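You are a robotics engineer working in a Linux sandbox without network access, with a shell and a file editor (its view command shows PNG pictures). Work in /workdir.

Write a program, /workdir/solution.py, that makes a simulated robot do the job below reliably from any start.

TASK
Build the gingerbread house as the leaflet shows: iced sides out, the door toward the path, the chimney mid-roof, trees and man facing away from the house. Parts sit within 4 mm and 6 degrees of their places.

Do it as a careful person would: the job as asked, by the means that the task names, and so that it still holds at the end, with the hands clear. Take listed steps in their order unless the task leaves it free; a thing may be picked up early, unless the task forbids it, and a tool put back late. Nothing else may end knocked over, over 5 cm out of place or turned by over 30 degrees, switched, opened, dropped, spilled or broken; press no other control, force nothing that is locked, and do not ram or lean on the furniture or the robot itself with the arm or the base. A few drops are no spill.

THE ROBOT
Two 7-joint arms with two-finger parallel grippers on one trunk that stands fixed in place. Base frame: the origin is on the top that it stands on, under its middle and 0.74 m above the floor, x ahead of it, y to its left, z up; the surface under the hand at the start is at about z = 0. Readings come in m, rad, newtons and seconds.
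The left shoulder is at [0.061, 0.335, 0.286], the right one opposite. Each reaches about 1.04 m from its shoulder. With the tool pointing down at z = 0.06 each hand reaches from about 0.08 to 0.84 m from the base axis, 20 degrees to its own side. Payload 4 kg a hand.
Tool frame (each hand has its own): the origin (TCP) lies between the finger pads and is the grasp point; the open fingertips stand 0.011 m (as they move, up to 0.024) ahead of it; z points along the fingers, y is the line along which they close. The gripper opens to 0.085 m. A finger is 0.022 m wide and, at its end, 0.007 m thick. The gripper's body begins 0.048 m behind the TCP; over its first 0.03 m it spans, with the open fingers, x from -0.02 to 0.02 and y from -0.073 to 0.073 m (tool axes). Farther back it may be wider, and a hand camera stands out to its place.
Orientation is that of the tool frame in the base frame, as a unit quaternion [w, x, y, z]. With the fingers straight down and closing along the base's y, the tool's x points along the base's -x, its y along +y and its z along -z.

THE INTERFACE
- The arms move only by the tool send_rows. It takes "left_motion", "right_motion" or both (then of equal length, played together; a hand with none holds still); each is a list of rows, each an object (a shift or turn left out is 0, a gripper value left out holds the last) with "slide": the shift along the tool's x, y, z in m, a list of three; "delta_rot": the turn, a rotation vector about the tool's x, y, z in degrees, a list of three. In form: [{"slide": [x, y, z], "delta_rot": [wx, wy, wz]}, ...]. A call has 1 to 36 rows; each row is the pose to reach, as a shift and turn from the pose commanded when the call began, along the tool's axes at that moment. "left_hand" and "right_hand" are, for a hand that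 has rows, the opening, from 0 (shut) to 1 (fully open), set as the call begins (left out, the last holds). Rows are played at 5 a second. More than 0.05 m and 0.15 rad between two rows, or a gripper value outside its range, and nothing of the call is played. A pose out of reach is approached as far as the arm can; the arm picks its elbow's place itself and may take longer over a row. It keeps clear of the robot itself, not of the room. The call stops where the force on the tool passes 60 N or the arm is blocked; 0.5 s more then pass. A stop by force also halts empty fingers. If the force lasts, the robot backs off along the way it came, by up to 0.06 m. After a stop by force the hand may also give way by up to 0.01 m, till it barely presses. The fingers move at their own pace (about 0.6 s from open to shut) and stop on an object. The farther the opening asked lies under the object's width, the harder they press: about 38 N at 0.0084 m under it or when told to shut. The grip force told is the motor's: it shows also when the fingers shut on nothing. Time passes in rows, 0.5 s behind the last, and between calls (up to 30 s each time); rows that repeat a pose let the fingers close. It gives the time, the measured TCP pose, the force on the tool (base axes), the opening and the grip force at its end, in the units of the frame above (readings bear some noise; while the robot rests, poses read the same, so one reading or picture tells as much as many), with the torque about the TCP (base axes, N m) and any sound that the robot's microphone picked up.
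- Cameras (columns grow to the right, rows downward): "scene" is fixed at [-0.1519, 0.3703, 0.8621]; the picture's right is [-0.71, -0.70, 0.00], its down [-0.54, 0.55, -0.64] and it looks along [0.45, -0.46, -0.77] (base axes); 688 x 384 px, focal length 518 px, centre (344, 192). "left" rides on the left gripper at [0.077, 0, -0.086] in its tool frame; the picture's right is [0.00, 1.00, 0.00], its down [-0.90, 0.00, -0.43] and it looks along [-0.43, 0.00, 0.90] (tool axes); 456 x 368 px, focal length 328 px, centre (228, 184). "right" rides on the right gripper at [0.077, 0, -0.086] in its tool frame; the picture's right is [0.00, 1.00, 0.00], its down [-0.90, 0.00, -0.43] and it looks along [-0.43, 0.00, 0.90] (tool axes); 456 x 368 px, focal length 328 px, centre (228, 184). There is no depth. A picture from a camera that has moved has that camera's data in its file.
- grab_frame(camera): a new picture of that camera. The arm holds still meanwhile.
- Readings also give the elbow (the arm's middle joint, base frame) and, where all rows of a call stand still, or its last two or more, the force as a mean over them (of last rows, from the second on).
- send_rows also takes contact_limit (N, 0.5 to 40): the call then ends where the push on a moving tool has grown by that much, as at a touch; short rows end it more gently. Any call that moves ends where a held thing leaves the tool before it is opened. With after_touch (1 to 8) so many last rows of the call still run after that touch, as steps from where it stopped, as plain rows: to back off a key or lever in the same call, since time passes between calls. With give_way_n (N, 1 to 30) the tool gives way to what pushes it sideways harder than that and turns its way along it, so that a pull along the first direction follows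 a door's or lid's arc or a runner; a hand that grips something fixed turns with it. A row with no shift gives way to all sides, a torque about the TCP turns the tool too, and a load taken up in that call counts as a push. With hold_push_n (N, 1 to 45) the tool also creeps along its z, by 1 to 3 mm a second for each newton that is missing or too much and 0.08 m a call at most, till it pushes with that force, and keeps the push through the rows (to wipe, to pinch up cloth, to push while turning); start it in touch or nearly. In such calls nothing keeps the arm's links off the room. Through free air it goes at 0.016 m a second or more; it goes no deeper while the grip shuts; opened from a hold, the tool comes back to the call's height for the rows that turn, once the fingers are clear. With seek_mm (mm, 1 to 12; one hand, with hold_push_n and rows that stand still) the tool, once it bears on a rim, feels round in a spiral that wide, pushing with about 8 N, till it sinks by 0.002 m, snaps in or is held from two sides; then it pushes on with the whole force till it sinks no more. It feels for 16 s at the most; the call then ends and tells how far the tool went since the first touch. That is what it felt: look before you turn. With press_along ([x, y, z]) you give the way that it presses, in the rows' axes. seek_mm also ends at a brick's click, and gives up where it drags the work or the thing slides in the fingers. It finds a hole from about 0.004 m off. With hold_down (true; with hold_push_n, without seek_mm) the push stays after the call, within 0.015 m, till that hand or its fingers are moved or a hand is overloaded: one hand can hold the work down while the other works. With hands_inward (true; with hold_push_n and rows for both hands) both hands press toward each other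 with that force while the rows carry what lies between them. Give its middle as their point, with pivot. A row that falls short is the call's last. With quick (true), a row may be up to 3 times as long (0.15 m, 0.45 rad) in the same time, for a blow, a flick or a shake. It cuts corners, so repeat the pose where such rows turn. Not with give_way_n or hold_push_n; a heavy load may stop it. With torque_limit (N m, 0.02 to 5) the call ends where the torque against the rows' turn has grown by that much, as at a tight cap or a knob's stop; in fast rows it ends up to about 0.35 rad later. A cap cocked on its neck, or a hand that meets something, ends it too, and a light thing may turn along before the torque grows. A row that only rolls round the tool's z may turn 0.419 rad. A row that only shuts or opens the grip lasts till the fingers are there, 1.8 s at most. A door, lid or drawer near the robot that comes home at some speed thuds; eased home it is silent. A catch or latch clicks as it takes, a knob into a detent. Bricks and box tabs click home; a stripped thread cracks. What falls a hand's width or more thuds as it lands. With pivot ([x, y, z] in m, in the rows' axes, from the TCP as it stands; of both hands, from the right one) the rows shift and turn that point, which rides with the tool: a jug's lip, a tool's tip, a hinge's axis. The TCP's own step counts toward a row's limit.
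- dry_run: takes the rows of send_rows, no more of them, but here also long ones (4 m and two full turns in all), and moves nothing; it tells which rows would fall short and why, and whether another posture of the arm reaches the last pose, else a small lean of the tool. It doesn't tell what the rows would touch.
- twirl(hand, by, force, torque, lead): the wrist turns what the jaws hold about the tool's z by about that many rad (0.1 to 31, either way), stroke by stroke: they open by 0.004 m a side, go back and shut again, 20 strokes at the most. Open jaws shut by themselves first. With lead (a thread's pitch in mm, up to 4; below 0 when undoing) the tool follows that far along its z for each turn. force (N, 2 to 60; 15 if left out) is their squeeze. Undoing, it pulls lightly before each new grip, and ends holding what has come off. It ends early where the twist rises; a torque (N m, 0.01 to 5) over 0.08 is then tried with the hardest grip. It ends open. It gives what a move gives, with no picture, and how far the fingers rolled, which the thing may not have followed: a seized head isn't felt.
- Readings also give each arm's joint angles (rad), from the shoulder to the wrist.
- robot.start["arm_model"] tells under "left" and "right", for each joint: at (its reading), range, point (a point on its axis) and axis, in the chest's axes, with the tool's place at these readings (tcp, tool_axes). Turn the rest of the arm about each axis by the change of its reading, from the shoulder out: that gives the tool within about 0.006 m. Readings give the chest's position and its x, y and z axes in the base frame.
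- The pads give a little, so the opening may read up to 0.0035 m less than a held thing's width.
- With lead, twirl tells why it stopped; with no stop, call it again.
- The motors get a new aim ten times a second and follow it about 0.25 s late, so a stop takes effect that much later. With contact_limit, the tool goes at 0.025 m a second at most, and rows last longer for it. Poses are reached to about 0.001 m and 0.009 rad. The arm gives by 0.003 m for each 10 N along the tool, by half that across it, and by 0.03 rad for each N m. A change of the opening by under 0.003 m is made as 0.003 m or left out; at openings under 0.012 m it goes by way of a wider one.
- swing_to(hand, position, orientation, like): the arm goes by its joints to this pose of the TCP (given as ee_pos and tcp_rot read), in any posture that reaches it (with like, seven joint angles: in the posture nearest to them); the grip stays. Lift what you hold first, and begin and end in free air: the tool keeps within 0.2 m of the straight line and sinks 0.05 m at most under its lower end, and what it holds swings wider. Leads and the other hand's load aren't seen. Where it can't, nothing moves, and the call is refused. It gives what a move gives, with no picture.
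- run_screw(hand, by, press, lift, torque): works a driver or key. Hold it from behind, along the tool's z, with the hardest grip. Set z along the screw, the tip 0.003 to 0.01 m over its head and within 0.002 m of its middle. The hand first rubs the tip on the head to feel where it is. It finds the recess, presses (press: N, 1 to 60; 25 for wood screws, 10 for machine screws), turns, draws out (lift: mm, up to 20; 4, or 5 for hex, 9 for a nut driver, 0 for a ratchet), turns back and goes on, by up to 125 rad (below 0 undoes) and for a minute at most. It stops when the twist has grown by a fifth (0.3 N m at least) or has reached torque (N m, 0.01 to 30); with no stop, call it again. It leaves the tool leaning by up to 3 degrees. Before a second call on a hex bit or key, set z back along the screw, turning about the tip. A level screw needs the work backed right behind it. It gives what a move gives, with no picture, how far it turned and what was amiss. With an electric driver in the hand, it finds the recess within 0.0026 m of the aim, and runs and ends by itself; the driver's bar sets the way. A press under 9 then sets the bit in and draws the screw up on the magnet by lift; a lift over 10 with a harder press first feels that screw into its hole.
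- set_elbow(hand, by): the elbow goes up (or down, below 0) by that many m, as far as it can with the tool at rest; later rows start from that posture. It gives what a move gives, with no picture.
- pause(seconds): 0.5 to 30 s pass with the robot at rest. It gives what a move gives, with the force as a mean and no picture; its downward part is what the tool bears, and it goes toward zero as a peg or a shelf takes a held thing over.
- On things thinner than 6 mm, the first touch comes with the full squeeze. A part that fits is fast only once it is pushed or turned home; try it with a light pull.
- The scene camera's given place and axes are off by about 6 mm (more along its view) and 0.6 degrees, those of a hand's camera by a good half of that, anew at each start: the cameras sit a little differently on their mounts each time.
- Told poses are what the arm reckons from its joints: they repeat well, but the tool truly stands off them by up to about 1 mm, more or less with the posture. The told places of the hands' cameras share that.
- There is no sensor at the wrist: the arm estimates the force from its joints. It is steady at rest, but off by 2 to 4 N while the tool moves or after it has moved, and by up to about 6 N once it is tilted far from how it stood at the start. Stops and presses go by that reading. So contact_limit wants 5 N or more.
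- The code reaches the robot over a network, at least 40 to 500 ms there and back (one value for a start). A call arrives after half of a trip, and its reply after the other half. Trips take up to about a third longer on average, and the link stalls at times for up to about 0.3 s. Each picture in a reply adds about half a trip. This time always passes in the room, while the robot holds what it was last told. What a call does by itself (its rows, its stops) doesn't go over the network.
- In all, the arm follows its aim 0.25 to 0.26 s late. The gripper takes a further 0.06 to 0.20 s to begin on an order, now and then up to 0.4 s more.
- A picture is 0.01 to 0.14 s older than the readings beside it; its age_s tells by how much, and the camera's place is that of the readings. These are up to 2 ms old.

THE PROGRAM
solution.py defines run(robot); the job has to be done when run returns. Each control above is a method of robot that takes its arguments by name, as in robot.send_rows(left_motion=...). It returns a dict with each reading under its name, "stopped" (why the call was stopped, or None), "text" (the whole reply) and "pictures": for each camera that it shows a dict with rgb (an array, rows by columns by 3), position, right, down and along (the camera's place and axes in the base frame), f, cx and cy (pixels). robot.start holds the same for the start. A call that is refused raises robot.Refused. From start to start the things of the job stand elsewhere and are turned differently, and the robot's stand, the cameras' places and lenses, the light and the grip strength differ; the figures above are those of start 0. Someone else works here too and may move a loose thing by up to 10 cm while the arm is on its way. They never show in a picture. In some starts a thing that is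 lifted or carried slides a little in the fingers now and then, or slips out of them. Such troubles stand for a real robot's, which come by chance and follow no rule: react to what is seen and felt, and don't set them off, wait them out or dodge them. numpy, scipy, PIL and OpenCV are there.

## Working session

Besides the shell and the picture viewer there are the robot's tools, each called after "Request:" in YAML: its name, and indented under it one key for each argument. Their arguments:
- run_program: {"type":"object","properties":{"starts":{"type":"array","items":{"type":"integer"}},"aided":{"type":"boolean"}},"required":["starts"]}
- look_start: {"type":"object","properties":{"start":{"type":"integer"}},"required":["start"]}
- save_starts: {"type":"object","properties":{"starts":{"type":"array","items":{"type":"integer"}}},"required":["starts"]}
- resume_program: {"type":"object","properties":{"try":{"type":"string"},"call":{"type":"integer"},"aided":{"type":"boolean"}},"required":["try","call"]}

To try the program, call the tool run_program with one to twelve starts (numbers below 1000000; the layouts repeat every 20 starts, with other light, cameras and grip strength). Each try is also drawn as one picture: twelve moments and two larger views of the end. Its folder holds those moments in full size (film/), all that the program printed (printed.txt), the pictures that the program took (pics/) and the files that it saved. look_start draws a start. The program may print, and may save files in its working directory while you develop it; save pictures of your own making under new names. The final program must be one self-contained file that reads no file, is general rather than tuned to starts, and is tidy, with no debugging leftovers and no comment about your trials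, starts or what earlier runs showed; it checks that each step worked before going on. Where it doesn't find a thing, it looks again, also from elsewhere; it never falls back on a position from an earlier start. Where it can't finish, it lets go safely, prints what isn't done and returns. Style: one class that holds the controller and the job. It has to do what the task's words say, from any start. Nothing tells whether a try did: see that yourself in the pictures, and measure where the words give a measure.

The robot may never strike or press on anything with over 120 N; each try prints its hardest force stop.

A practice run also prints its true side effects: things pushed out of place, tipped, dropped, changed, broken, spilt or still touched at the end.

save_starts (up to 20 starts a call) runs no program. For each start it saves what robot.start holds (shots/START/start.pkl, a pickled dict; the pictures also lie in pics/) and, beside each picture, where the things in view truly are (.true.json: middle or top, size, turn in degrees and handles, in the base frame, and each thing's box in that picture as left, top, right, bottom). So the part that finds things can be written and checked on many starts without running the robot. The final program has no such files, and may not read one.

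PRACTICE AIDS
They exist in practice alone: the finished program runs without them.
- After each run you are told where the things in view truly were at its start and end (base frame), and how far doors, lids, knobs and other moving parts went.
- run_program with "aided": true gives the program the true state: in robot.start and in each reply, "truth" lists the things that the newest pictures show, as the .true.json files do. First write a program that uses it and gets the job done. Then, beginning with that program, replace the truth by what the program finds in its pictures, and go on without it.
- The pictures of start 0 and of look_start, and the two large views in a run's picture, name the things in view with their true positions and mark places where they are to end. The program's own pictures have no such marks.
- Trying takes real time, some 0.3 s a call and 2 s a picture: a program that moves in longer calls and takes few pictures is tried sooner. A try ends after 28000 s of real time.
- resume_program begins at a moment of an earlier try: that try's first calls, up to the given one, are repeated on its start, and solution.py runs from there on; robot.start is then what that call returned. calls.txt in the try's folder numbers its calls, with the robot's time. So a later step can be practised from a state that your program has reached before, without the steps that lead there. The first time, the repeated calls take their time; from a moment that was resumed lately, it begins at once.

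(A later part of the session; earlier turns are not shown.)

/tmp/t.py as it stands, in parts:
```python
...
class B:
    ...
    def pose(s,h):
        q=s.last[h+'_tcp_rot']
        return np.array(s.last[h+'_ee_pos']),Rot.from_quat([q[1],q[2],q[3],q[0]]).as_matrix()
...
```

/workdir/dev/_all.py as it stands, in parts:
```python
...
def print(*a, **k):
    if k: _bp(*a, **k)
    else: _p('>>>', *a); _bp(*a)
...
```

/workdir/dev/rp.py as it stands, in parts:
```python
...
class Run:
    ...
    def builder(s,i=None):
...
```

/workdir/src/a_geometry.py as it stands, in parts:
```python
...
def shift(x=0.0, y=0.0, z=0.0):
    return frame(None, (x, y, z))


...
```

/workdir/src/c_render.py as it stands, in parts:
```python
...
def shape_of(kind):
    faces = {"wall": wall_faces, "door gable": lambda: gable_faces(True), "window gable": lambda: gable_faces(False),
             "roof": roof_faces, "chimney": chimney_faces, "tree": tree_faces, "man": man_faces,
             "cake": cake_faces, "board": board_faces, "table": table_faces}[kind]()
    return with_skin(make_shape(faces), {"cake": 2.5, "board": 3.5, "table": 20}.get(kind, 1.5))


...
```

```bash
cd /workdir; cat src/e_arms.py; cat src/b_shapes.py
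```

```text
# ---------------------------------------------------------------- arms and grasps

CAMERA = frame(np.array([[0, -0.9028, -0.4301], [1, 0, 0], [0, -0.4301, 0.9028]]), (76.8, 0, -86.1))
WRIST = 310.0


def true_rotation(columns):
    return Rotation.from_matrix(np.transpose(columns)).as_matrix()


def arm_of(start, name):
    model = start["arm_model"][name]
    chest = frame(true_rotation(start["chest axes"]), 1000 * np.array(start["chest position"]))
    axes = np.array(model["axis"]) @ chest[:3, :3].T
    return SimpleNamespace(at=np.array(model["at"]), limits=np.array(model["range"]), side=1 if name == "left" else -1,
                           points=moved(chest, 1000 * np.array(model["point"])),
                           axes=axes / norm(axes, axis=1)[:, None],
                           tool=chest @ frame(true_rotation(model["tool_axes"]), 1000 * np.array(model["tcp"])))


def forward(arm, joints):
    """For rows of joint angles: the tool's poses, and each joint's point and axis."""
    poses, points, axes = np.tile(np.eye(4), (len(joints), 1, 1)), [], []
    for point, axis, angles in zip(arm.points, arm.axes, (joints - arm.at).T):
        points.append(poses[:, :3, :3] @ point + poses[:, :3, 3])
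        axes.append(poses[:, :3, :3] @ axis)
        step = np.tile(np.eye(4), (len(joints), 1, 1))
        step[:, :3, :3] = Rotation.from_rotvec(np.outer(angles, axis)).as_matrix()
        step[:, :3, 3] = point - step[:, :3, :3] @ point
        poses = poses @ step
    return poses @ arm.tool, np.stack(points, axis=1), np.stack(axes, axis=1)


def unmirrored(joints):
    """Of the two sets of joint angles that put the elbow in the same place, the one whose third is smaller."""
    if abs(joints[2]) < np.pi / 2:
        return joints
    return np.r_[joints[0] % (2 * np.pi) - np.pi, -joints[1], joints[2] % (2 * np.pi) - np.pi, joints[3:]]


def posture(arm, pose):
    """The strain of the easiest joint angles for that pose of the tool (infinite if out of reach), and those angles."""
    wrist = pose[:3, 3] - WRIST * pose[:3, 2] - arm.points[1]
    joints = np.array([(-arm.side * np.arctan2(wrist[1], wrist[0]), 0.5, swivel, 1.7, 0, 1, 0)
                       for swivel in np.linspace(-1.05, 1.05, 7)])
    tools, _, axes = forward(arm, joints)
    now, wanted = tools[:, :3, 0], pose[:3, 0]
    joints[:, 6] = np.arctan2((np.cross(now, wanted) * axes[:, 6]).sum(axis=1), now @ wanted)
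    free = [0, 1, 3, 4, 5, 6]
    for _ in range(30):
        tools, points, axes = forward(arm, joints)
        twist = Rotation.from_matrix(pose[:3, :3] @ tools[:, :3, :3].transpose(0, 2, 1)).as_rotvec()
        error = np.c_[pose[:3, 3] - tools[:, :3, 3], 300 * twist]
        if np.abs(error).max() < 0.2:
            break
        slopes = np.concatenate([np.cross(axes, tools[:, None, :3, 3] - points), 300 * axes], axis=2)[:, free]
        damped = slopes.transpose(0, 2, 1) @ slopes + 100 * np.eye(6)
        step = (slopes @ np.linalg.solve(damped, error[..., None]))[..., 0]
        joints[:, free] += step * np.minimum(1, 0.5 / (np.abs(step).max(axis=1, keepdims=True) + 1e-9))
    joints = (joints + np.pi) % (2 * np.pi) - np.pi
    spare = np.minimum(joints - arm.limits[:, 0], arm.limits[:, 1] - joints)
    strain = 0.3 * joints[:, 2] ** 2 + 0.1 * joints[:, 4] ** 2 + 20 * ((0.35 - spare).clip(0) ** 2).sum(axis=1)
    strain[(spare.min(axis=1) < 0.05) | (np.abs(error).max(axis=1) > 1)] = np.inf
    return strain.min(), joints[strain.argmin()]


def hand_gap(pose, opening, cloud):
    """How far the hand at that pose keeps from the points at least, up to 25 mm; below 0 where they are inside it."""
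    shape, points = hand_shape(round(opening)), moved(inv(pose), cloud)
    points = points[(points[:, 2] < 50) & (np.abs(points[:, 0] - 20) < 105) & (np.abs(points[:, 1]) < 100)]
    heights = shape.normals @ points.T - (shape.normals * shape.corners[shape.first[:-1]]).sum(axis=1)[:, None]
    return np.maximum.reduceat(heights, shape.solids).min(initial=25)


@lru_cache
def grasps_of(kind):
    """The ways to hold that kind of part, the surest first. A grasp's pose is the tool's in the part's frame."""
    shape, grasps = shape_of(kind), []
    x, y, z = np.eye(3)

    def add(tip, way, closing, width, cost, hold, spare=14):
        for side in (closing, -closing):
            pose = frame(np.c_[np.cross(side, way), side, way], tip - fingertip(width) * way)
            opening = min(width + spare, 85)
            if hold in ("knob", "edge") or hand_gap(pose, opening, shape.cloud) > 3:
                grasps.append(SimpleNamespace(pose=pose, width=width, opening=opening, cost=cost, hold=hold,
                                              shut=width - {"face": 1.3, "edge": 3.5}.get(hold, 2.8)))

    def pinch(closing, width, angles, sides, depths, cost, hold):
        """Grasps across the closing axis that come in from the top, turned by each angle about that axis."""
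        faces = shape.skin[np.abs(shape.skin_normals @ closing) > 0.99]
        for angle, side, depth in product(angles, sides, depths):
            way = turn(*angle * closing)[:3, :3] @ -z
            along, across = faces @ way, (faces - shape.middle * z) @ np.cross(closing, way) - side
            lane = np.abs(across) < 11
            if lane.sum() < 40:
                continue
            reach = along[lane].min() + depth
            covered = (lane & (along < reach) & (along > reach - 22)).sum() * 1.5 ** 2 / 2
            tip = way * reach + np.cross(closing, way) * (side + (shape.middle * z) @ np.cross(closing, way))
            if covered > 9 * min(depth, 22) and not (kind == "roof" and norm(tip - (0, 0, 34)) < 22):
                shallow = 0.6 * ((depths[0] - depth) / 12) ** 2
                add(tip, way, closing, width, cost + abs(angle) / 40 + abs(side) / 25 + shallow, hold)

    angles = sorted({*range(-150, 181, 30), -45, -15, 15, 45})
    if kind == "chimney":
        pinch(y, 23.8, angles, [0], (23, 16), 0, "body")
        pinch(x, 29.4, angles, [0], (23, 16), 0.5, "body")
        return sorted(grasps, key=lambda grasp: grasp.cost)
    if kind == "roof":
        for angle in range(0, 180, 30):
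            add(np.array([0, -4.5, 34]), y, turn(y=angle)[:3, :3] @ z, 18.6, np.sin(np.radians(angle)), "knob")
    pinch(y, 5.8, angles, [0] if kind in ("tree", "man") else (0, -15, 15, -30, 30), (40, 33, 26, 16),
          4 if kind == "roof" else 0, "face")
    rims = {"wall": [((at, 0, 31.2), z, 62.4) for at in (0, -21, 21, -44, 44)],
            "roof": [((at, 0, 36), z, 71.4) for at in (0, -21, 21, -46, 46)],
            "tree": [((0, 0, 12), x, 39.4), ((0, 0, 34), x, 31.2), ((0, 0, 32.6), z, 65.3)],
            "man": [((0, 0, 6), x, 28), ((0, 0, 36.6), x, 38.8), ((0, 0, 30), z, 60)]}
    for middle, closing, width in rims.get(kind, [((at, 0, 33.8), z, 67.6) for at in (-49, 49)]):
        for way, (depth, cost), spare in product((y, -y), ((7, 4), (1.5, 4.5), (-0.3, 6.5)), (14, 7)):
            add(middle + depth * way, way, closing, width, cost + abs(middle[0]) / 50 + (spare < 14), "edge", spare)
    return sorted(grasps, key=lambda grasp: grasp.cost)


def grasps_on(part):
    """The grasps of its kind and, if it lies askew, those by its edges with the hand upright as well."""
    grasps = list(grasps_of(part.kind))
    for grasp in grasps_of(part.kind):
        down = -(part.pose @ grasp.pose)[2, :3]
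        if grasp.hold == "edge" and 0.92 < down[2] < 0.997:
            tip = shift(z=fingertip(grasp.width))
            upright = frame(Rotation.align_vectors(down, (0, 0, 1))[0].as_matrix())
            pose = grasp.pose @ tip @ upright @ shift(z=abs(down[1]) * grasp.width / 2) @ inv(tip)
            grasps.append(altered(grasp, pose=pose, cost=grasp.cost + 1))
    return sorted(grasps, key=lambda grasp: grasp.cost)
# ---------------------------------------------------------------- shapes

BROWN, WHITE, RED, GREEN, YELLOW, PINK, TAN, SLATE, BLACK, UNKNOWN = range(10)


def loft(rings, colour):
    """The faces of a solid whose cross-sections are rings, each anticlockwise seen from the first."""
    rings = np.array(rings, float)
    sides = [np.array([a[i], b[i], b[i + 1], a[i + 1]])
             for a, b in zip(rings, rings[1:]) for i in range(-1, len(a) - 1)]
    return [(corners, colour) for corners in [rings[0], rings[-1][::-1]] + sides]


def at_depth(outline, y):
    return np.insert(np.array(outline, float), 1, y, axis=1)


def prism(outline, colour=BROWN, front=-3.0, back=3.0):
    return loft([at_depth(outline, front), at_depth(outline, back)], colour)


def mirrored(half):
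    return list(half) + [(-x, z) for x, z in half[::-1] if x]


def rectangle(x0, x1, z0, z1):
    return [(x0, z0), (x1, z0), (x1, z1), (x0, z1)]


def arc(x, z, radius, start=0.0, end=330.0, count=12):
    angles = np.radians(np.linspace(start, end, count))
    return list(np.c_[x + radius * np.cos(angles), z + radius * np.sin(angles)])


def block(x0, x1, y0, y1, z0, z1, colour):
    return prism(rectangle(x0, x1, z0, z1), colour, y0, y1)


def icing(outline, colour, y=-3.5):
    return [(at_depth(outline, y), colour)]


def piping(line, width=1.9):
    """A white line of icing through these points."""
    line = np.array(line, float)
    side = np.gradient(line, axis=0) @ [[0, -1], [1, 0]]
    side *= width / 2 / norm(side, axis=1, keepdims=True)
    return icing(np.r_[line + side, (line - side)[::-1]], WHITE)


def candy(x, z, radius, colour, y=-3.0):
    return loft([at_depth(arc(x, z, radius * r), y - radius * h) for r, h in ((.5, .6), (.9, .3), (1, 0))], colour)


def placed(pose, faces):
    return [(moved(pose, corners), colour) for corners, colour in faces]


def window(x, z, half):
    panes = [icing(rectangle(x + a, x + a + half - 2, z + b, z + b + half - 2), YELLOW, -4.0)[0]
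             for a, b in product((1 - half, 1), repeat=2)]
    return icing(rectangle(x - half - 1, x + half + 1, z - half - 1, z + half + 1), WHITE) + panes


def wall_faces():
    faces = prism(mirrored([(54.8, 0), (54.8, 62.4), (45.6, 62.4), (43.6, 58.4), (43.6, 31.3),
                            (36.4, 31.3), (36.4, 58.4), (34.4, 62.4)]))
    for x in range(-24, 25, 12):
        faces += candy(x, 17.3, 2.3, GREEN if x % 24 else RED)
    return faces + window(-16, 35.3, 9.8) + window(16, 35.3, 9.8)


def gable_faces(door):
    faces = prism(mirrored([(32.3, 0), (34.3, 4), (34.3, 32.5), (41.6, 32.5), (41.6, 4), (43.6, 0), (49.7, 0),
                            (49.7, 52), (59.9, 63.9), (56.6, 67.5), (53, 65.3), (47.8, 59.5), (0, 99.6)]))
    faces += piping([(39, 59), (0, 89)], 3) + piping([(0, 89), (-39, 59)], 3)
    if not door:
        return faces + window(0, 45.3, 13.6)
    return (faces + icing([(-13.7, 10), (13.7, 10)] + arc(0, 36, 13.7, 0, 180, 7), WHITE)
            + icing([(-11.7, 10), (11.7, 10)] + arc(0, 36, 11.7, 0, 180, 7), RED, -4.0)
            + icing(arc(0, 68.5, 8.3), GREEN) + icing(arc(0, 68.5, 5.4), BROWN, -4.0))


def roof_faces():
    faces = prism(mirrored([(33.5, 0.3), (35, 4), (35, 10.7), (44.7, 10.7), (44.7, 4), (46.2, 0.3),
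                            (57.5, 0.3), (57.5, 71.7)]))
    faces += loft([at_depth(arc(0, 34, r), y) for r, y in ((7.1, -16.6), (9.4, -12.5), (9.8, -3))], RED)
    for side in (-1, 1):
        faces += candy(32 * side, 60, 3.3, GREEN) + candy(48 * side, 60, 3.3, YELLOW)
    along = np.linspace(0, 1, 7)
    for z, x in product((23, 37, 51), range(-54, 54, 18)):
        faces += piping(np.c_[x + 18 * along, z - 8.3 * np.sin(np.pi * along)])
    return faces


def chimney_faces():
    faces = prism(mirrored([(0, 12.3), (14.7, 0), (14.7, 39.5)]), BROWN, -11.9, 11.9)
    stripes = [icing(rectangle(-13, 13, z - 1.3, z + 1.3), WHITE, -12.4)[0] for z in (21.3, 31.3)]
    return faces + stripes + placed(turn(z=180), stripes) + block(-15.3, 15.3, -12.5, 12.5, 39.5, 42.3, WHITE)


def tree_faces():
    return (prism(mirrored([(14, 0), (14, 12), (19.7, 12), (10.4, 30), (15.6, 30), (6, 46), (10.5, 46), (0, 65.3)]))
            + icing(mirrored([(17.5, 13.5), (8.6, 31.2), (13.4, 31.8), (4.6, 47), (8.8, 47.5), (0, 62.5)]), GREEN))


def man_faces():
    faces = prism(mirrored([(14, 0), (14, 12), (13, 16), (7.9, 28.4), (7.9, 34), (16.5, 33.3), (19.4, 36.6), (17.5, 41),
                            (5.2, 44.6), *arc(0, 51.7, 8.3, -30, 60, 4), (0, 60)]))
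    for z in (26.8, 32.8, 38.8):
        faces += candy(0, z, 1.9, RED)
    for line in ([(0, 12.6), (0, 21)], [(14.4, 34.7), (14.4, 40.6)], [(-14.4, 34.7), (-14.4, 40.6)],
                 [(-4, 50), (0, 48), (4, 50)]):
        faces += piping(line)
    return faces


def slot_faces(pose, length, stop, colour):
    """Two rails of that length for a plate to stand between, with a stop at either end."""
    def rail(near, half):
        return prism([(near, 0), (near + 5.8, 0), (near + 5.8, 6), (near + 2.9, 8.6), (near, 6)], colour, -half, half)

    half = placed(turn(z=90), rail(3.75, length / 2)) + rail(stop, 7)
    return placed(pose, half + placed(turn(z=180), half))


SLOTS = {"wall": [shift(38, 30) @ turn(z=90), shift(-38, 30) @ turn(z=-90)],
         "tree": [shift(-72, -52), shift(72, -52)], "man": [shift(30, -82)]}
PATH = {RED: [(3, -24), (-3, -63)], YELLOW: [(-3, -37)], GREEN: [(3, -50)]}


def cake_faces():
    edge = ((97.5, 0), (99.5, 2), (99.5, 8), (97.5, 10))
    faces = placed(turn(x=-90), loft([at_depth(rectangle(-h, h, -h, h), y) for h, y in edge], WHITE))
    for kind, slots in SLOTS.items():
        for slot in slots:
            faces += slot_faces(slot, *((56, 55.8) if kind == "wall" else (28, 14.9)), PINK)
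    for colour, spots in PATH.items():
        for x, y in spots:
            faces += placed(turn(x=-90), candy(x, y, 4.8, colour, 0))
    return faces


RACKS = [(-95, 190, 56, 55.8), (-35, 190, 56, 55.8), (30, 195, 56, 50.8), (100, 195, 56, 50.8),
         (-80, -145, 28, 14.9), (-80, -212, 28, 14.9), (-80, -280, 28, 14.9)]


def board_faces():
    faces = block(-149, 149, -329, 329, -12, 0, TAN)
    faces += placed(turn(x=-90), icing(rectangle(-142, 142, -322, 322), SLATE, -0.2))
    for x, y, length, stop in RACKS:
        faces += slot_faces(shift(x, y) @ turn(z=90), length, stop, TAN)
    return faces


def table_faces():
    """The bare top around the parts board, in that board's frame."""
    return placed(turn(x=-90), icing(rectangle(-400, 195, -400, 400), WHITE, 12))


def make_shape(faces):
    """Faces with their normals, and points along their edges with the two normals that meet there."""
    normals = np.array([np.cross(corners, np.roll(corners, -1, axis=0)).sum(axis=0) for corners, _ in faces])
    normals /= norm(normals, axis=1, keepdims=True)
    edges = {}
    for (corners, _), normal in zip(faces, normals):
        for ends in zip(corners, np.roll(corners, -1, axis=0)):
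            edges.setdefault(frozenset(tuple(end.round(2)) for end in ends), list(ends)).append(normal)
    marks = []
    for a, b, *meeting in edges.values():
        count = int(np.ceil(norm(b - a) / 3))
        marks += [(a + (b - a) * (i + 0.5) / count, (b - a) / norm(b - a), meeting[0], meeting[-1],
                   np.full(3, norm(b - a) / count)) for i in range(count)]
    marks = np.array(marks)
    corners = np.concatenate([corners for corners, _ in faces])
    return SimpleNamespace(faces=faces, normals=normals, colours=np.array([colour for _, colour in faces]),
                           corners=corners, first=np.cumsum([0] + [len(c) for c, _ in faces]),
                           middle=(corners.min(axis=0) + corners.max(axis=0)) / 2, edge_points=marks[:, 0],
                           edge_ways=marks[:, 1], edge_normals=marks[:, 2:4], edge_lengths=marks[:, 4, 0])


def hand_solids(opening):
    """The hand in the tool frame as convex solids, each a list of faces."""
    a, tip = opening / 2, fingertip(opening)
    y, z = (np.interp(opening, (6, 20, 45, 85), each) for each in ((55, 58, 61, 62), (-64, -67.5, -75, -87)))
    finger = [(11, rectangle(a, a + 7.5, tip - 38, tip)),
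              (7.5, [(a + 7, tip - 40), (a + 15, tip - 40), (a + 13.5, tip - 9), (a + 7, tip - 5)]),
              (19, [(7, -80), (21, -80), (a + 15, tip - 46), (a + 13, tip - 38), (a + 1, tip - 38)]),
              (14, [(a + 7, tip - 52), (a + 31, tip - 58), (a + 32.5, tip - 48), (a + 28, tip - 43.5),
                    (a + 7, tip - 37)]),
              (14, [(28, -92), (y + 3, z - 8), (y + 8, z + 1), (a + 32.5, tip - 48), (a + 20, tip - 52)])]
    body = [(-20, 20, -42, 42, -100, -50), (-38, 38, -38, 38, -140, -100), (-56, -30, -16, 16, -124, -84),
            (30, 100, -13, 13, -125, -84), (-46, 75, -46, 46, -170, -138), (-46, 46, -46, 46, -330, -170)]
    return ([placed(turn(z=side), prism(outline, BLACK, -half, half)) for half, outline in finger for side in (90, -90)]
            + [block(*box, BLACK) for box in body])


def fingertip(opening):
    """How far the fingertips stand ahead of the grasp point."""
    return np.sqrt(57.2 ** 2 - (opening / 2 - 4.9) ** 2) - 32.7
```

```bash
cd /workdir; cat lg; cat dev/rp.py; cat dev/t35.py; cat dev/t_gut3.py; cat dev/ex18.py; cat dev/ex21.py
```

```text
#!/bin/sh
# lg run pattern [context]
sed -e 's/ cpu[0-9]*//' -e 's/  */ /g' -e 's/\[ /[/g' -e 's/ \]/]/g' -e 's/stopped in row \([0-9]*\) (\([a-z]*\) hand): the force on the tool changed[^[]*/touch row \1 /' runs/$1/log.txt | grep -E ${3:+-B$3} "$2" | cut -c1-${W:-170}
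from dev.lib import *
from PIL import Image
import json
class Run:
    def __init__(s,name):
        s.d=f'/workdir/runs/{name}'; s.L=pickle.load(open(s.d+'/looks.pkl','rb'))
        s.files=sorted([f for f in glob.glob(s.d+'/pics/*.png') if not f.split('/')[-1].startswith('000_')],key=lambda f:int(f.split('/')[-1].split('_')[0]))
        assert len(s.files)==len(s.L),(len(s.files),len(s.L))
        s.mount={};s.tint={}
        for l in s.L:
            if l['tint'] is not None: s.mount[l['cam']]=l['mount']; s.tint[l['cam']]=l['tint']
    def view(s,i,mount=None):
        l=s.L[i]; raw=np.array(Image.open(s.files[i]).convert('RGB')); w=white_of(raw); c=l['cam']
        rgb=(raw/(s.tint[c]*w.mean())).astype(np.float32)
        return SimpleNamespace(pose=l['tool']@CAMERA@(s.mount[c] if mount is None else mount),tool=l['tool'],focal=327.9,rgb=rgb,shares=colour_shares(rgb),centre=np.array([227.5,183.5]),tint=w/w.mean(),raw=raw,
            hands=[(hand_shape(round(o)),P) for o,P in l['hands']],opening=l['hands'][c=='right'][0],cam=c)
    def builder(s,i=None):
        start=pickle.load(open('/workdir/shots/0/start.pkl','rb')); b=HouseBuilder(SimpleNamespace(start=start))
        if i is not None:
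            for k,P in s.L[i]['things']:
                if k=='table': continue
                if k in BOARDS: setattr(b,k,P)
                else: next(p for p in b.parts if p.kind==k and p.pose is None).pose=P
            if b.cake is not None: b.tick_off()
        return b
    def truth(s,idx): return truths([dict(truth=s.L[i]['truth']) for i in idx])
def six(P): return None if P is None else offset(np.eye(4),P)
def bgr(v): return v.raw[...,::-1].copy()
from dev.rp import *
_bf=best_fit
def best_fit_(v,b,p,kind,g):
    f=_bf(v,b,p,kind,g)
    print('     %s %s sup %.2f share %.2f len %d merit %d'%(kind,six(f.pose),f.support,f.share,f.length,f.merit),f.sure)
    return f
HouseBuilder.search_parts.__globals__['best_fit']=best_fit_
R=Run(sys.argv[1]); a,z=map(int,sys.argv[2].split('-')); views=[R.view(i) for i in range(a,z+1)]; b=R.builder(z)
for p in b.parts:
    if p.kind in sys.argv[3:]: p.pose=None
b.tick_off(); t0=time.time(); b.take_stock(views); print('%.0f s'%(time.time()-t0))
for p in b.parts: print(p.kind,six(p.pose))
print([(t['name'],t['centre'],t.get('yaw'),t.get('tilt')) for i in range(a,z+1) for t in R.L[i]['truth'] or [] if t['name'].split()[-1] in sys.argv[3:]][:2])
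from dev.rp import *
R=Run('032_start224'); b=R.builder(84); S=shape_of('chimney')
p=next(p for p in b.parts if p.pose is None); p.pose=shift(488.5,-148,24)@turn(y=130)@shift(*-S.middle)
t=time.time(); w=b.plan(b.steps[6]); print(w and (w.hand.name,six(w.grasp.pose),w.cost,w.two_hands,w.push, six(p.pose@w.grasp.pose)),time.time()-t)

SETBACKS = 16

SETBACKS = 10
def _prelude(b):
    _D.rng = np.random.default_rng(int(abs(b.hands[0].pose[0, 3]) * 100) + int(b.robot.start['pictures']['scene']['rgb'].sum() % 9973))
    _D.drops = [int(_D.rng.choice([0, 1, 2, 3, 4, 5])), int(_D.rng.choice([5, 6, 6, 6, 7, 8, 9]))]
    _p('DROPS', _D.drops)
_set_in0 = HouseBuilder.set_in
def _set_in(s, hand, step):
    index = next(i for i, x in enumerate(s.steps) if x is step)
    if index not in _D.drops: return _set_in0(s, hand, step)
    _D.drops.remove(index)
    poses = s.route(hand, s.tool_over(hand, s.place_for(hand, step), step.entry + 40))
    n = int(_D.rng.uniform(0, 0.95) * len(poses))
    if n: s.play(hand, poses[:n])
    _p('INDUCED DROP', step.kind, n, len(poses), _six(hand.load.part.pose))
    load, hand.load = hand.load, None
    s.read(s.robot.send_rows(**s.rows(hand, (poses[n:n + 3] + poses[-1:] * 3)[:3]), **{hand.name + '_hand': min(hand.grasp.opening + 8, 85) / 85}))
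    hand.load = load
    raise s.dropped(hand)
HouseBuilder.set_in = _set_in
```

```bash
cd /workdir; W=170 ./lg 036_start135 'PLAN|PUSH|>>>|INDUCED|SURVEY|PUT BACK|part.*chimney' | tail -40; echo; W=170 ./lg 036_start138 'PLAN|PUSH|>>>|INDUCED|SURVEY|PUT BACK|part.*tree' | tail -40
```

```text
[0.0 c0] SURVEY
[68.0 c34] part chimney [446.3 -299.8 15.3 50.1 79.5 -50.1] ERR [0.4 1.1 0.3] yaw -74.9/-64.0 tilt 90
[68.0 c34] PLAN wall [291.9 237. 12.2 -0.1 0.3 -90.3] right grasp [0. 0. 53.9 0. 180. 0.] w 5.8 cost 1.20 
[147.3 c61] PLAN wall [231.7 237.6 12.2 -0.2 0.4 -90.3] right grasp [0. 0. 46.9 0. 180. 0.] w 5.8 cost 0.50 
[147.3 c62] PLAN wall [231.7 237.6 12.2 -0.2 0.4 -90.3] right grasp [0. 0. 46.9 180. 0. 0.] w 5.8 cost 0.55 
[195.2 c88] PLAN door gable [357.1 241.2 11.8 0. 0.1 -90.3] left grasp [0. 0. 83.8 180. 0. 0.] w 5.8 cost 0.18 
[243.7 c114] PLAN window gable [427.3 240.5 11.4 0.1 -0.2 -90.3] left grasp [0. 0. 83.8 0. 180. 0.] w 5.8 cost 0.00 
[243.7 c115] PLAN window gable [427.3 240.5 11.4 0.1 -0.2 -90.3] left grasp [0. 0. 83.8 180. 0. 0.] w 5.8 cost 0.00 
[291.6 c140] PLAN roof [386.1 -145.2 15. -69. 69.8 -69.8] right grasp [0. -28.8 34. -90. -0. -0.] w 18.6 cost 1.66 
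[341.4 c166] PLAN roof [286.3 -144.2 15. -69. 69.7 -69.7] left grasp [0. -28.8 34. -90. -0. -0.] w 18.6 cost 1.26 
[380.4 c182] INDUCED DROP roof 40 59 [354.2 14. 184.6 -78.6 -41.6 93.1]
[381.6 c183] >>> Looking again: the roof slipped out of the left hand.
[381.6 c183] SURVEY
[443.7 c214] part chimney [446.2 -299.9 15.3 50.1 79.5 -50.1] ERR [0.3 1. 0.3] yaw -76.1/-64.0 tilt 90
[443.7 c214] PLAN roof [329.9 -54.5 54.6 -42.8 -80.4 26.9] left grasp [0. -28.8 34. -90. -0. -0.] w 18.6 cost 3.06 
[504.2 c239] PLAN chimney [446.2 -299.9 15.3 50.1 79.5 -50.1] right grasp [-16.1 0. 21.2 0. 90. 0.] w 23.8 cost 11.60 two 
[584.8 c272] INDUCED DROP chimney 22 37 [332.7 -37.7 155.2 -18.3 -13.9 -160.6]
[586.0 c273] >>> Looking again: the chimney slipped out of the left hand.
[586.0 c273] SURVEY
[644.5 c304] part chimney [350.3 -26.9 37.3 -116.1 -20.9 -116.1] ERR [0.1 1.4 0.3] yaw -57.0/171.0 tilt 90
[644.5 c304] PLAN none chimney
[644.5 c304] PLAN tree [243.8 -98.7 11.2 0.1 0.1 -90.1] right grasp [-4.1 0. 48.1 0. 165. 0.] w 5.8 cost 1.40 
[714.2 c330] SURVEY
[771.4 c359] part chimney [350.4 -27.3 37.3 -115.9 -21.4 -115.9] ERR [0.2 1.2 0.3] yaw 86.7/175.0 tilt 90
[771.4 c359] PLAN none chimney
[771.4 c359] PLAN tree [242.4 -233.6 11. 0.1 0.5 -91.] left grasp [0. 0. 56.8 180. 0. 0.] w 5.8 cost 1.07 
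[841.8 c385] SURVEY
[899.2 c414] part chimney [350.4 -27.4 37.3 -116.1 -21. -116.1] ERR [0.2 1. 0.3] yaw 134.2/170.0 tilt 90
[899.2 c414] PLAN none chimney
[899.2 c414] PLAN man [242.7 -165.4 12. 0.1 0.8 -91.3] left grasp [5.4 0. 50.1 178.5 0. -23.5] w 5.8 cost 1.18 
[975.1 c441] SURVEY
[1033.9 c471] part chimney [350.5 -27.4 37.3 -116.2 -20.8 -116.2] ERR [0.3 1. 0.3] yaw -50.1/167.0 tilt 90
[1033.9 c471] PLAN none chimney
[1078.5 c478] SURVEY
[1133.9 c506] part chimney [350.4 -27.4 37.3 -116. -21.2 -116.] ERR [0.2 1.1 0.3] yaw -61.8/167.0 tilt 90
[1133.9 c506] PLAN none chimney
[1167.1 c507] >>> Not in place: chimney.

[0.0 c0] SURVEY
[64.5 c34] part tree [257. -119.7 11.1 0.1 0.1 -88.8] ERR [0. 0.2 -1.2] yaw -88.8/-89.0 tilt 0
[64.5 c34] part tree [259.1 -254.8 11.8 -0.1 0.4 -89.4] ERR [0.3 0.1 -0.5] yaw -89.4/-89.0 tilt 0
[64.5 c34] PLAN wall [295.9 217.1 12.3 -0.1 -0.1 -89.] right grasp [0. 0. 53.9 0. 180. 0.] w 5.8 cost 1.20 
[137.0 c59] PLAN wall [235.7 215.7 11.8 -0.6 -0.2 -88.9] right grasp [0. 0. 46.9 0. 180. 0.] w 5.8 cost 0.50 
[137.0 c60] PLAN wall [235.7 215.7 11.8 -0.6 -0.2 -88.9] right grasp [0. 0. 46.9 180. 0. 0.] w 5.8 cost 0.55 
[181.5 c86] PLAN door gable [360.6 223.1 11.7 -0.1 0. -89.] left grasp [0. 0. 83.8 0. 180. 0.] w 5.8 cost 0.13 
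[240.3 c116] PLAN window gable [430.7 224.7 11.4 -0. -0. -89.] left grasp [0. 0. 83.8 180. 0. 0.] w 5.8 cost 0.00 
[285.0 c141] PLAN roof [400.3 -162.2 15. -69.7 68.6 -68.6] left grasp [0. -28.8 34. 0. 127.3 127.3] w 18.6 cost 2.88 
[306.1 c152] INDUCED DROP roof 4 56 [386.7 -141.3 69.1 -60.7 82.6 -77.6]
[307.2 c153] >>> Looking again: the roof slipped out of the left hand.
[307.2 c153] SURVEY
[366.1 c184] part tree [256.8 -119.8 11.2 0.1 0.2 -88.8] ERR [-0.2 0.1 -1.1] yaw -88.8/-89.0 tilt 0
[366.1 c184] part tree [258.8 -254.9 11.3 -0.2 0.4 -89.3] ERR [0.1 0. -1.] yaw -89.4/-89.0 tilt 0
[366.1 c184] PLAN roof [385.5 -139.1 20.9 -63.6 84.4 -80.7] left grasp [0. -28.8 34. 0. 127.3 127.3] w 18.6 cost 3.11 
[433.6 c211] PLAN roof [300.9 -163.7 15. -69.7 68.6 -68.6] left grasp [0. -28.8 34. -90. -0. -0.] w 18.6 cost 1.65 
[477.0 c235] PLAN chimney [307.4 -257.8 12.7 0.9 0.4 -51.1] left grasp [0. 0. 43.2 180. 0. 0.] w 23.8 cost 0.50 
[514.9 c259] PLAN tree [256.8 -119.8 11.2 0.1 0.2 -88.8] right grasp [-6. 0. 54.9 0. 165. 0.] w 5.8 cost 1.97 
[547.2 c273] INDUCED DROP tree 14 16 [235.9 115.2 118.8 0.1 -0.5 -93.3]
[548.3 c274] >>> Looking again: the tree slipped out of the right hand.
[548.3 c274] SURVEY
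[603.3 c303] part tree [249.4 38.1 37.3 -69.8 -69. -47.6] ERR [-1. 5.8 -0.1] yaw 30.0/137.0 tilt 110
[603.3 c303] part tree [258.9 -254.8 11.4 -0.3 0.4 -89.2] ERR [0.1 0.2 -0.9] yaw -89.2/-89.0 tilt 0
[603.3 c303] PLAN tree [258.9 -254.8 11.4 -0.3 0.4 -89.2] right grasp [-6. 0. 54.9 0. 165. 0.] w 5.8 cost 42.10 
[666.3 c333] PLAN none tree
[666.3 c333] PLAN man [258.3 -187.2 12. 0.2 -0.3 -90.5] left grasp [5.4 0. 50.1 178.5 0. -23.5] w 5.8 cost 1.18 
[741.8 c360] SURVEY
[796.2 c389] part tree [248.3 88.4 30.8 26. 125.9 -116.8] ERR [0.4 1.1 -1.2] yaw 171.5/171.0 tilt 96
[796.2 c389] part tree [235.9 113.2 21.3 -0.2 -0. -92.3] ERR [-0. 1.3 -1.] yaw -92.3/-93.0 tilt 0
[796.2 c389] PLAN none tree
[842.3 c397] SURVEY
[894.3 c425] part tree [248.2 88.2 30.8 26.8 125.9 -115.6] ERR [0.4 1. -1.6] yaw 171.4/171.0 tilt 96
[894.3 c425] part tree [235.7 113.2 21. -0.2 0.2 -92.7] ERR [-0.2 1.2 -1.3] yaw -92.7/-93.0 tilt 0
[894.3 c425] PLAN none tree
[927.2 c426] >>> Not in place: tree.
```

```bash
cd /workdir; cat dev/why.py; cat dev/crop_at.py; for r in 132 135 138 122; do ./py -c "
from dev.rp import *
R=Run('036_start$r'); print(len(R.L)); b=R.builder(len(R.L)-1); print(six(b.cake),six(b.board))
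for p in b.parts:
    if p.pose is None or all(s.part is not p for s in b.steps): print(p.kind, None if p.pose is None else (six(p.pose), six(inv(b.cake)@p.pose@shift(*shape_of(p.kind).middle))))
"; done
```

```text
from dev.rp import *
np.set_printoptions(precision=1,suppress=True,linewidth=200)
def why(b,kind,lim=-1):
    step=next(s for s in b.steps if s.kind==kind and not s.part)
    for part in b.free_parts(step):
        print(kind,six(part.pose)); cloud=b.obstacles([part]); seen=set()
        for g in grasps_on(part):
            tool=part.pose@g.pose; key=(tuple(g.pose[:3,3].round()),tuple(g.pose[:3,2].round(2)),g.opening)
            if tool[2,2]>-0.4: continue
            c=moved(tool,hand_shape(round(g.width)).corners); fl=(c[:,2]-b.floor(c)).min()
            gaps=[hand_gap(p,g.opening,cloud) for p in (tool,tool@shift(z=-25),tool@shift(z=-70),shift(z=20)@tool)]+[hand_gap(tool,g.width,cloud)]
            if min(gaps)>lim and fl>lim and key not in seen:
                seen.add(key); eff=[round(float(b.effort(h,g,tool,cloud)),1) for h in b.hands]
                print('  ',g.hold,six(g.pose),'w',g.width,g.opening,'floor %.1f'%fl,'gaps',np.round(gaps,1),'eff',eff, [round(float(b.meeting(h,g,g.pose,part,step)[0]),1) for h,e in zip(b.hands,eff) if e<99])
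from dev.rp import *
import sys
R=Run(sys.argv[1]); P=np.array([float(x) for x in sys.argv[2].split(',')]); a,b=int(sys.argv[3]),int(sys.argv[4])
tiles=[]
for i in range(a,b):
    v=R.view(i); q=moved(inv(v.pose),P); px=project(v,q)
    if q[2]>20 and in_picture(v,px,15):
        r=int(60*v.focal/q[2]); im=cv2.getRectSubPix(bgr(v),(2*r,2*r),tuple(map(float,px))); im=cv2.resize(im,(240,240),interpolation=cv2.INTER_CUBIC)
        cv2.putText(im,f'{i} {v.cam[0]} d{q[2]:.0f}',(3,14),0,.5,(0,255,255),1); tiles.append(im)
while len(tiles)%5: tiles.append(np.zeros((240,240,3),np.uint8))
cv2.imwrite('view/a.png',np.vstack([np.hstack(tiles[i:i+5]) for i in range(0,len(tiles),5)]))
143
[320.97 -45.49  22.     0.     0.   -88.55] [325.84 -45.52  12.     0.     0.     0.63]
window gable (array([431.14,  15.13,  26.44,  91.23,  36.84,  11.43]), array([-14.39, 134.85,  -3.1 ,  44.01, 100.09,  74.67]))
roof (array([ 291.85, -236.  ,   14.55,  -70.18,   68.19,  -68.86]), array([189.87,   2.08,  -0.64, -89.98,  -0.16,  -0.68]))
roof (array([ 391.92, -234.21,   14.52,  -70.5 ,   68.76,  -69.02]), array([190.82, 102.21,  -0.99, -90.49,   0.01,  -1.1 ]))
chimney (array([ 325.71, -324.81,   11.88,    1.15,    1.97,  -57.29]), array([280.06,  -1.92,  11.01,  -0.54,   2.15,  31.26]))
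168
[320.1   46.57  22.    -0.    -0.   -90.48] [325.08  45.99  12.     0.     0.    -0.56]
chimney (array([ 350.3 ,  -27.39,   36.73, -116.05,  -21.29, -115.52]), array([ 65.97,  50.51,  14.65, -53.48, -78.21, -53.02]))
140
[283.5   39.29  22.    -0.    -0.   -93.66] [334.2   26.93  12.     0.     0.     1.02]
tree (array([ 247.95,   87.52,   31.88,   26.44,  125.85, -115.56]), array([-13.4 , -40.27,   6.78, -58.22,  83.26, -56.27]))
216
[334.46  14.68  22.     0.     0.   177.68] [325.13  22.99  12.     0.     0.    -0.51]
chimney None
```

```bash
cd /workdir; ./py dev/crop_at.py 036_start135 350,-20,37 125 168; cp view/a.png view/b.png;  ./py dev/crop_at.py 036_start138 245,55,30 112 140; cp view/a.png view/c.png; ./py dev/crop_at.py 036_start122 287,-395,12 160 216
```

```text
(no output)
```

View /workdir/view/b.png

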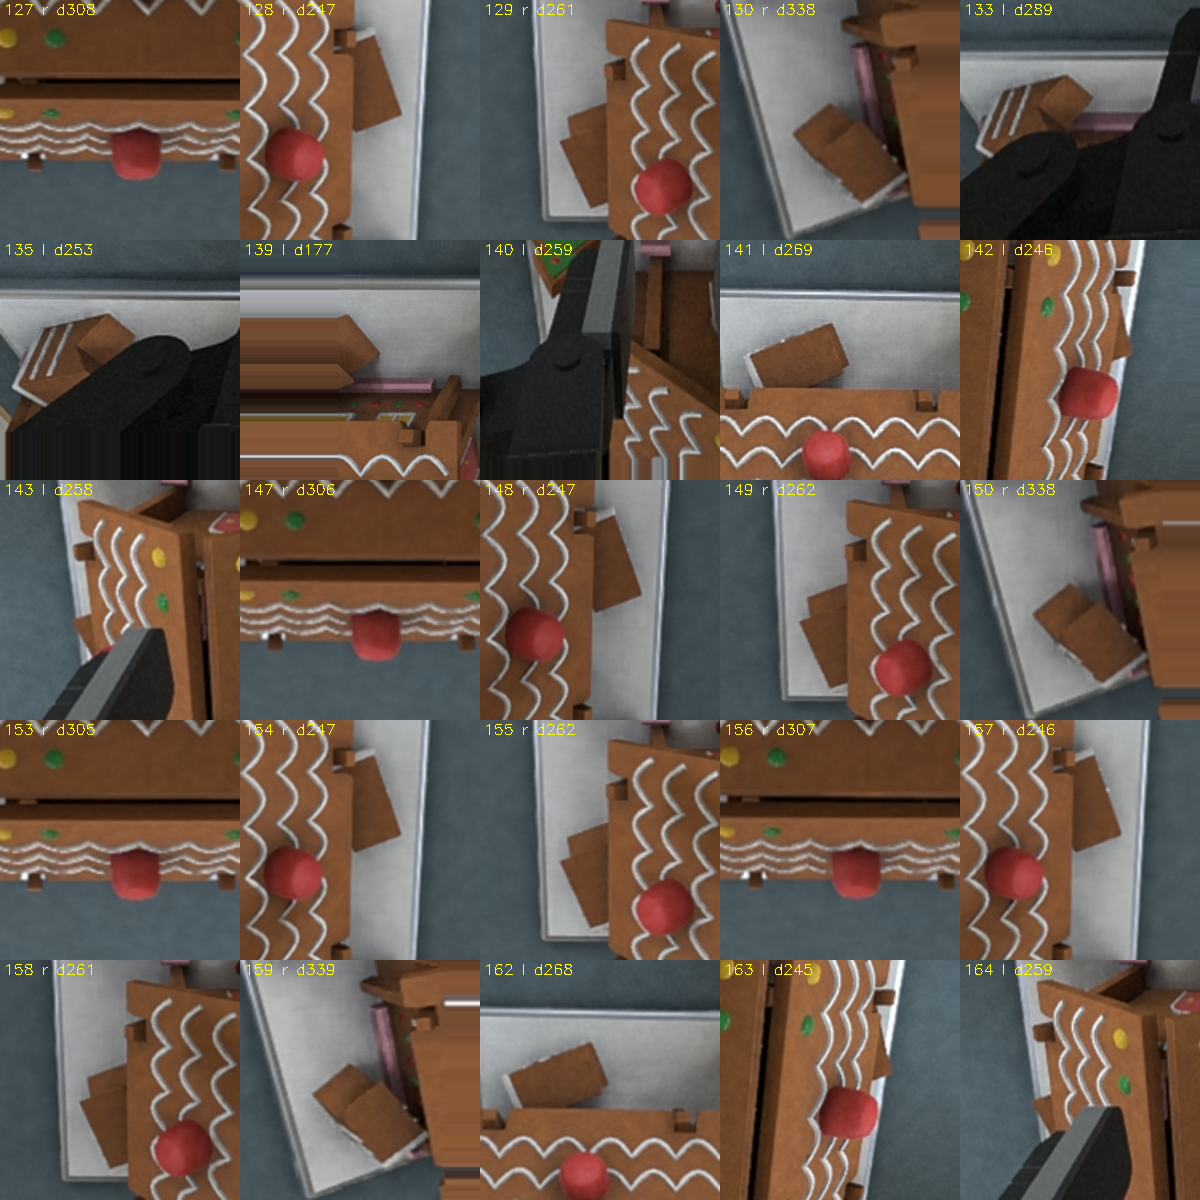

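View /workdir/view/c.png

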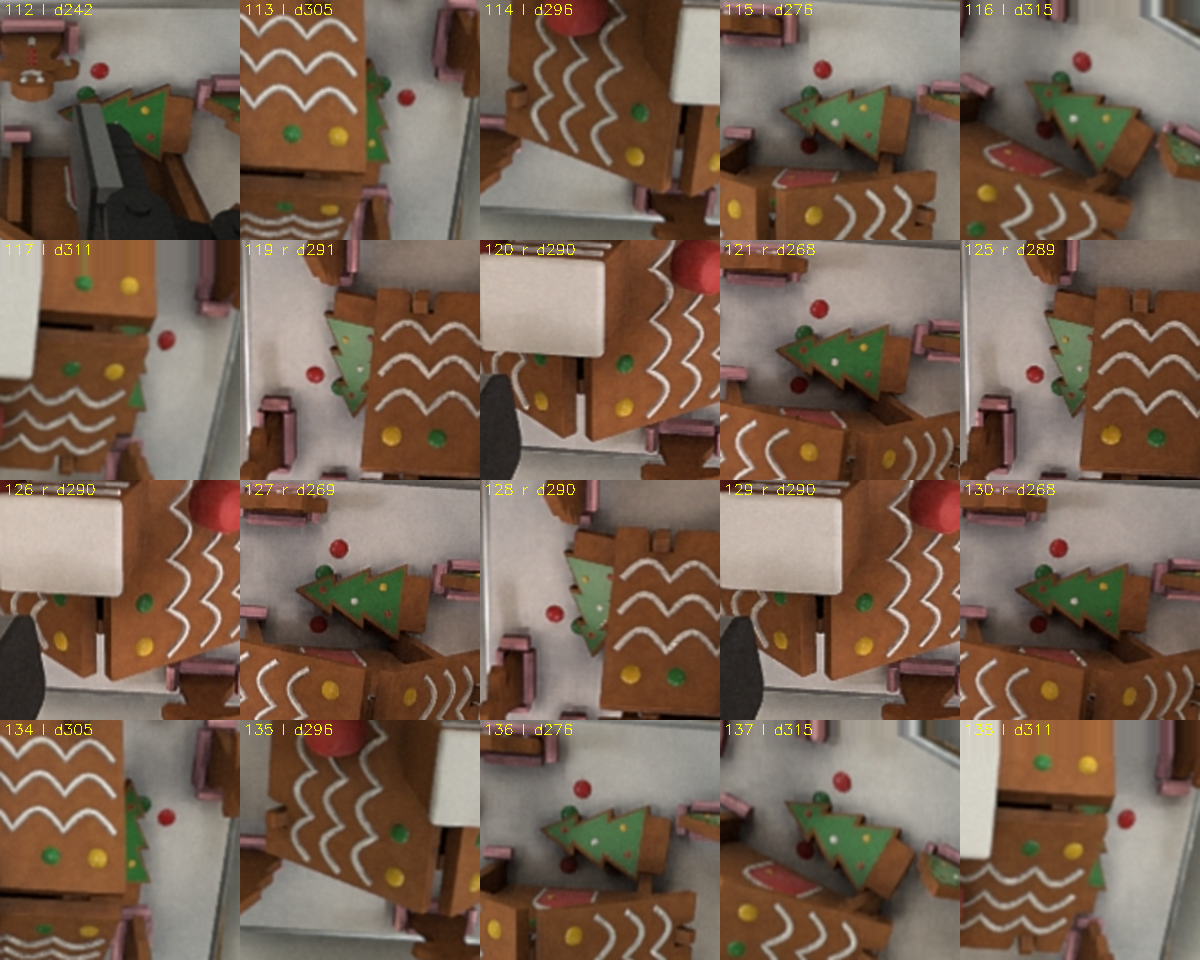

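View /workdir/view/a.png

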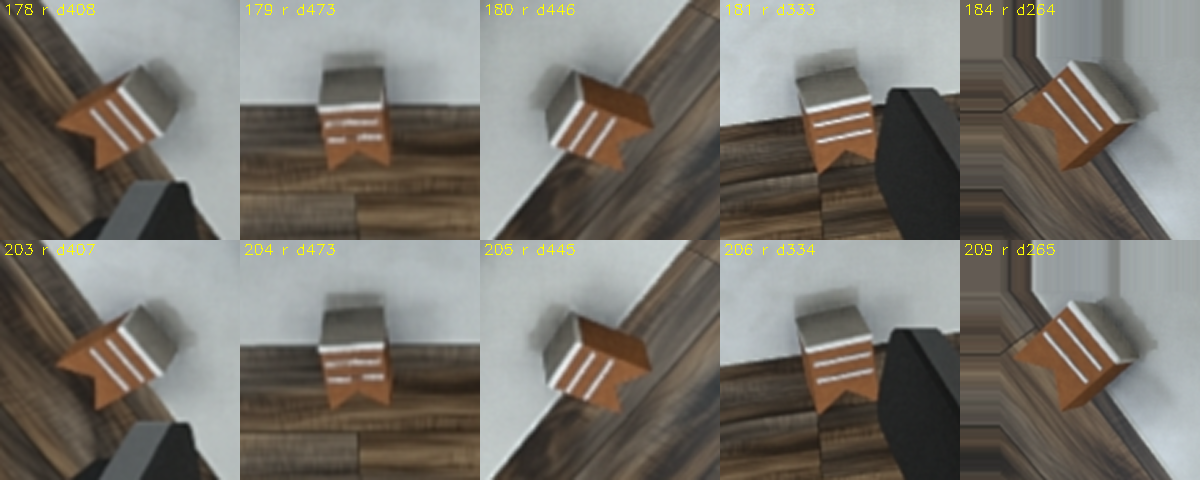

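```bash
cd /workdir; cat dev/ed.py; cat dev/mkres.py; cat build.sh; grep -n "PUSH\|shove\|way_to_free\|pushes" dev/*.py | head; cp -r src src_bak_037
```

```text
def sub(path, old, new, count=1):
    s=open(path).read(); assert old in s,(path,old); open(path,'w').write(s.replace(old,new,count))
def cut(path, start, end, new):
    s=open(path).read(); a=s.index(start); b=s.index(end,a) if end else len(s); open(path,'w').write(s[:a]+new+s[b:])
A,B,C,D,E,F=['/workdir/src/'+n+'.py' for n in 'a_geometry b_shapes c_render d_vision e_arms f_job'.split()]
from dev.rp import *
R=Run(sys.argv[1]); l=R.L[int(sys.argv[2])]
open('dev/exres.py','w').write('''
SETBACKS = 6
def _prelude(b):
    for h in b.hands: h.mount, h.tint = np.array(%r[h.name]), np.array(%r[h.name])
    for k, P in %r:
        P = np.array(P)
        if k == 'table': continue
        if k in BOARDS: setattr(b, k, P)
        else: next(p for p in b.parts if p.kind == k and p.pose is None).pose = P
    b.tick_off()
'''%({k:v.tolist() for k,v in R.mount.items()},{k:v.tolist() for k,v in R.tint.items()},[(k,P.tolist()) for k,P in l['things']]))
print(l['call'],[k for k,P in l['things']])
#!/bin/sh
# build.sh [dev [extra]]
cd /workdir
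python - "$@" <<'P'
import glob,sys
s='\n\n'.join(open(f).read().rstrip('\n')+'\n' for f in sorted(glob.glob('src/*.py')))
if len(sys.argv)>1: s+=open('dev/wrap.py').read()+''.join(open(f).read() for f in sys.argv[2:])
open('solution.py','w').write(s)
P
python -m py_compile solution.py
dev/_all.py:1370:    def pushes(self, part):
dev/_all.py:1397:    def way_to_free(self, step, part):
dev/_all.py:1400:        for hand, fist, push in self.pushes(part):
dev/_all.py:1418:        return next(filter(None, (self.way_to_free(step, part) for part in parts)), None)
dev/_all.py:1494:    def shove(self, hand, part, push):
dev/_all.py:1495:        """From the hand's place above: sets the shut fingers down 8 mm from the part and pushes it along."""
dev/_all.py:1645:            self.shove(hand, part, way.push)
dev/_all.py:1795:_after('plan', lambda s, r, step: _p('PLAN', step.kind, _six(r.part.pose), r.hand.name, 'grasp', _six(r.grasp.pose), 'w', r.grasp.width, 'cost %.2f' % r.cost, 'two' if r.two_hands else '', '' if r.push is None else 'PUSH %s' % r.push[:3, 3]) if r else _p('PLAN none', step.kind))
dev/wrap.py:75:_after('plan', lambda s, r, step: _p('PLAN', step.kind, _six(r.part.pose), r.hand.name, 'grasp', _six(r.grasp.pose), 'w', r.grasp.width, 'cost %.2f' % r.cost, 'two' if r.two_hands else '', '' if r.push is None else 'PUSH %s' % r.push[:3, 3]) if r else _p('PLAN none', step.kind))
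```

```bash
cd /workdir; cat src/a_geometry.py; sed -n 201,215p src/b_shapes.py; grep -n "def shape_of" -A28 src/*.py | cut -d- -f3- | head -60
```

```text
"""Builds the gingerbread house of the leaflet with two arms and their hand cameras.

The parts are found by fitting their shapes to pictures, taken with a light grip, measured
again in the hand and set into their slots under a force limit. Lengths are in mm, angles in
degrees, and a pose is a 4 x 4 matrix. A part's frame has its origin in the middle of its
lower edge, x along that edge, z up and the iced side toward -y. The cake board's frame lies
in the middle of its top, with the path toward -y.
"""
from contextlib import suppress
from functools import lru_cache, partial
from itertools import permutations, product, takewhile
from types import SimpleNamespace

import cv2
import numpy as np
from numpy.linalg import inv, norm
from scipy.ndimage import gaussian_filter, maximum_filter, uniform_filter
from scipy.spatial import KDTree
from scipy.spatial.transform import Rotation

# ---------------------------------------------------------------- poses


def frame(rotation=None, origin=(0, 0, 0)):
    pose = np.eye(4)
    if rotation is not None:
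        pose[:3, :3] = rotation
    pose[:3, 3] = origin
    return pose


def shift(x=0.0, y=0.0, z=0.0):
    return frame(None, (x, y, z))


def turn(x=0.0, y=0.0, z=0.0):
    """The pose turned by the rotation vector (x, y, z)."""
    return frame(Rotation.from_rotvec((x, y, z), degrees=True).as_matrix())


def nudge(step):
    """The pose of six numbers: a shift and a rotation vector."""
    return shift(*step[:3]) @ turn(*step[3:])


def offset(pose, other):
    """The six numbers that lead from pose to other, in the axes of pose."""
    change = inv(pose) @ other
    return np.r_[change[:3, 3], Rotation.from_matrix(change[:3, :3]).as_rotvec(degrees=True)]


def moved(pose, points):
    return np.asarray(points, float) @ pose[:3, :3].T + pose[:3, 3]


def between(pose, other, length, angle=6.0):
    """Poses along the straight way to other, at most length and angle apart."""
    step = offset(pose, other)
    count = int(max(norm(step[:3]) / length, norm(step[3:]) / angle)) + 1
    return [pose @ nudge(step * (i + 1) / count) for i in range(count)]


def paced(path, length, angle):
    """Poses along the path after its first, at most length and angle apart."""
    steps = np.array([offset(pose, other) for pose, other in zip(path, path[1:])])
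    sizes = np.maximum(norm(steps[:, :3], axis=1) / length, norm(steps[:, 3:], axis=1) / angle) + 1e-6
    marks = np.r_[0, sizes.cumsum()]
    places = np.interp(np.linspace(0, marks[-1], int(marks[-1]) + 2)[1:-1], marks, np.arange(len(path)))
    return [path[int(place)] @ nudge(steps[int(place)] * (place % 1)) for place in places] + [path[-1]]


def heading(pose):
    return np.degrees(np.arctan2(pose[1, 0], pose[0, 0]))


def levelled(pose, height):
    return shift(*pose[:2, 3], height) @ turn(z=heading(pose))


def unit(vector):
    return vector / norm(vector)


def altered(record, **changes):
    return SimpleNamespace(**{**vars(record), **changes})


DOWN = turn(y=180)
SIDES = [turn(), turn(x=180), turn(x=90), turn(x=-90), turn(y=90), turn(y=-90)]


src/c_render.py:76:def shape_of(kind):
    faces = {"wall": wall_faces, "door gable": lambda: gable_faces(True), "window gable": lambda: gable_faces(False),
             "roof": roof_faces, "chimney": chimney_faces, "tree": tree_faces, "man": man_faces,
             "cake": cake_faces, "board": board_faces, "table": table_faces}[kind]()
    return with_skin(make_shape(faces), {"cake": 2.5, "board": 3.5, "table": 20}.get(kind, 1.5))


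@lru_cache
def hand_shape(opening):
    solids = hand_solids(opening)
    shape = make_shape([face for solid in solids for face in solid])
    shape.solids = np.cumsum([0] + [len(solid) for solid in solids[:-1]])
    shape.cloud = np.r_[np.unique(shape.corners, axis=0), shape.edge_points[::3]]
    return shape
```

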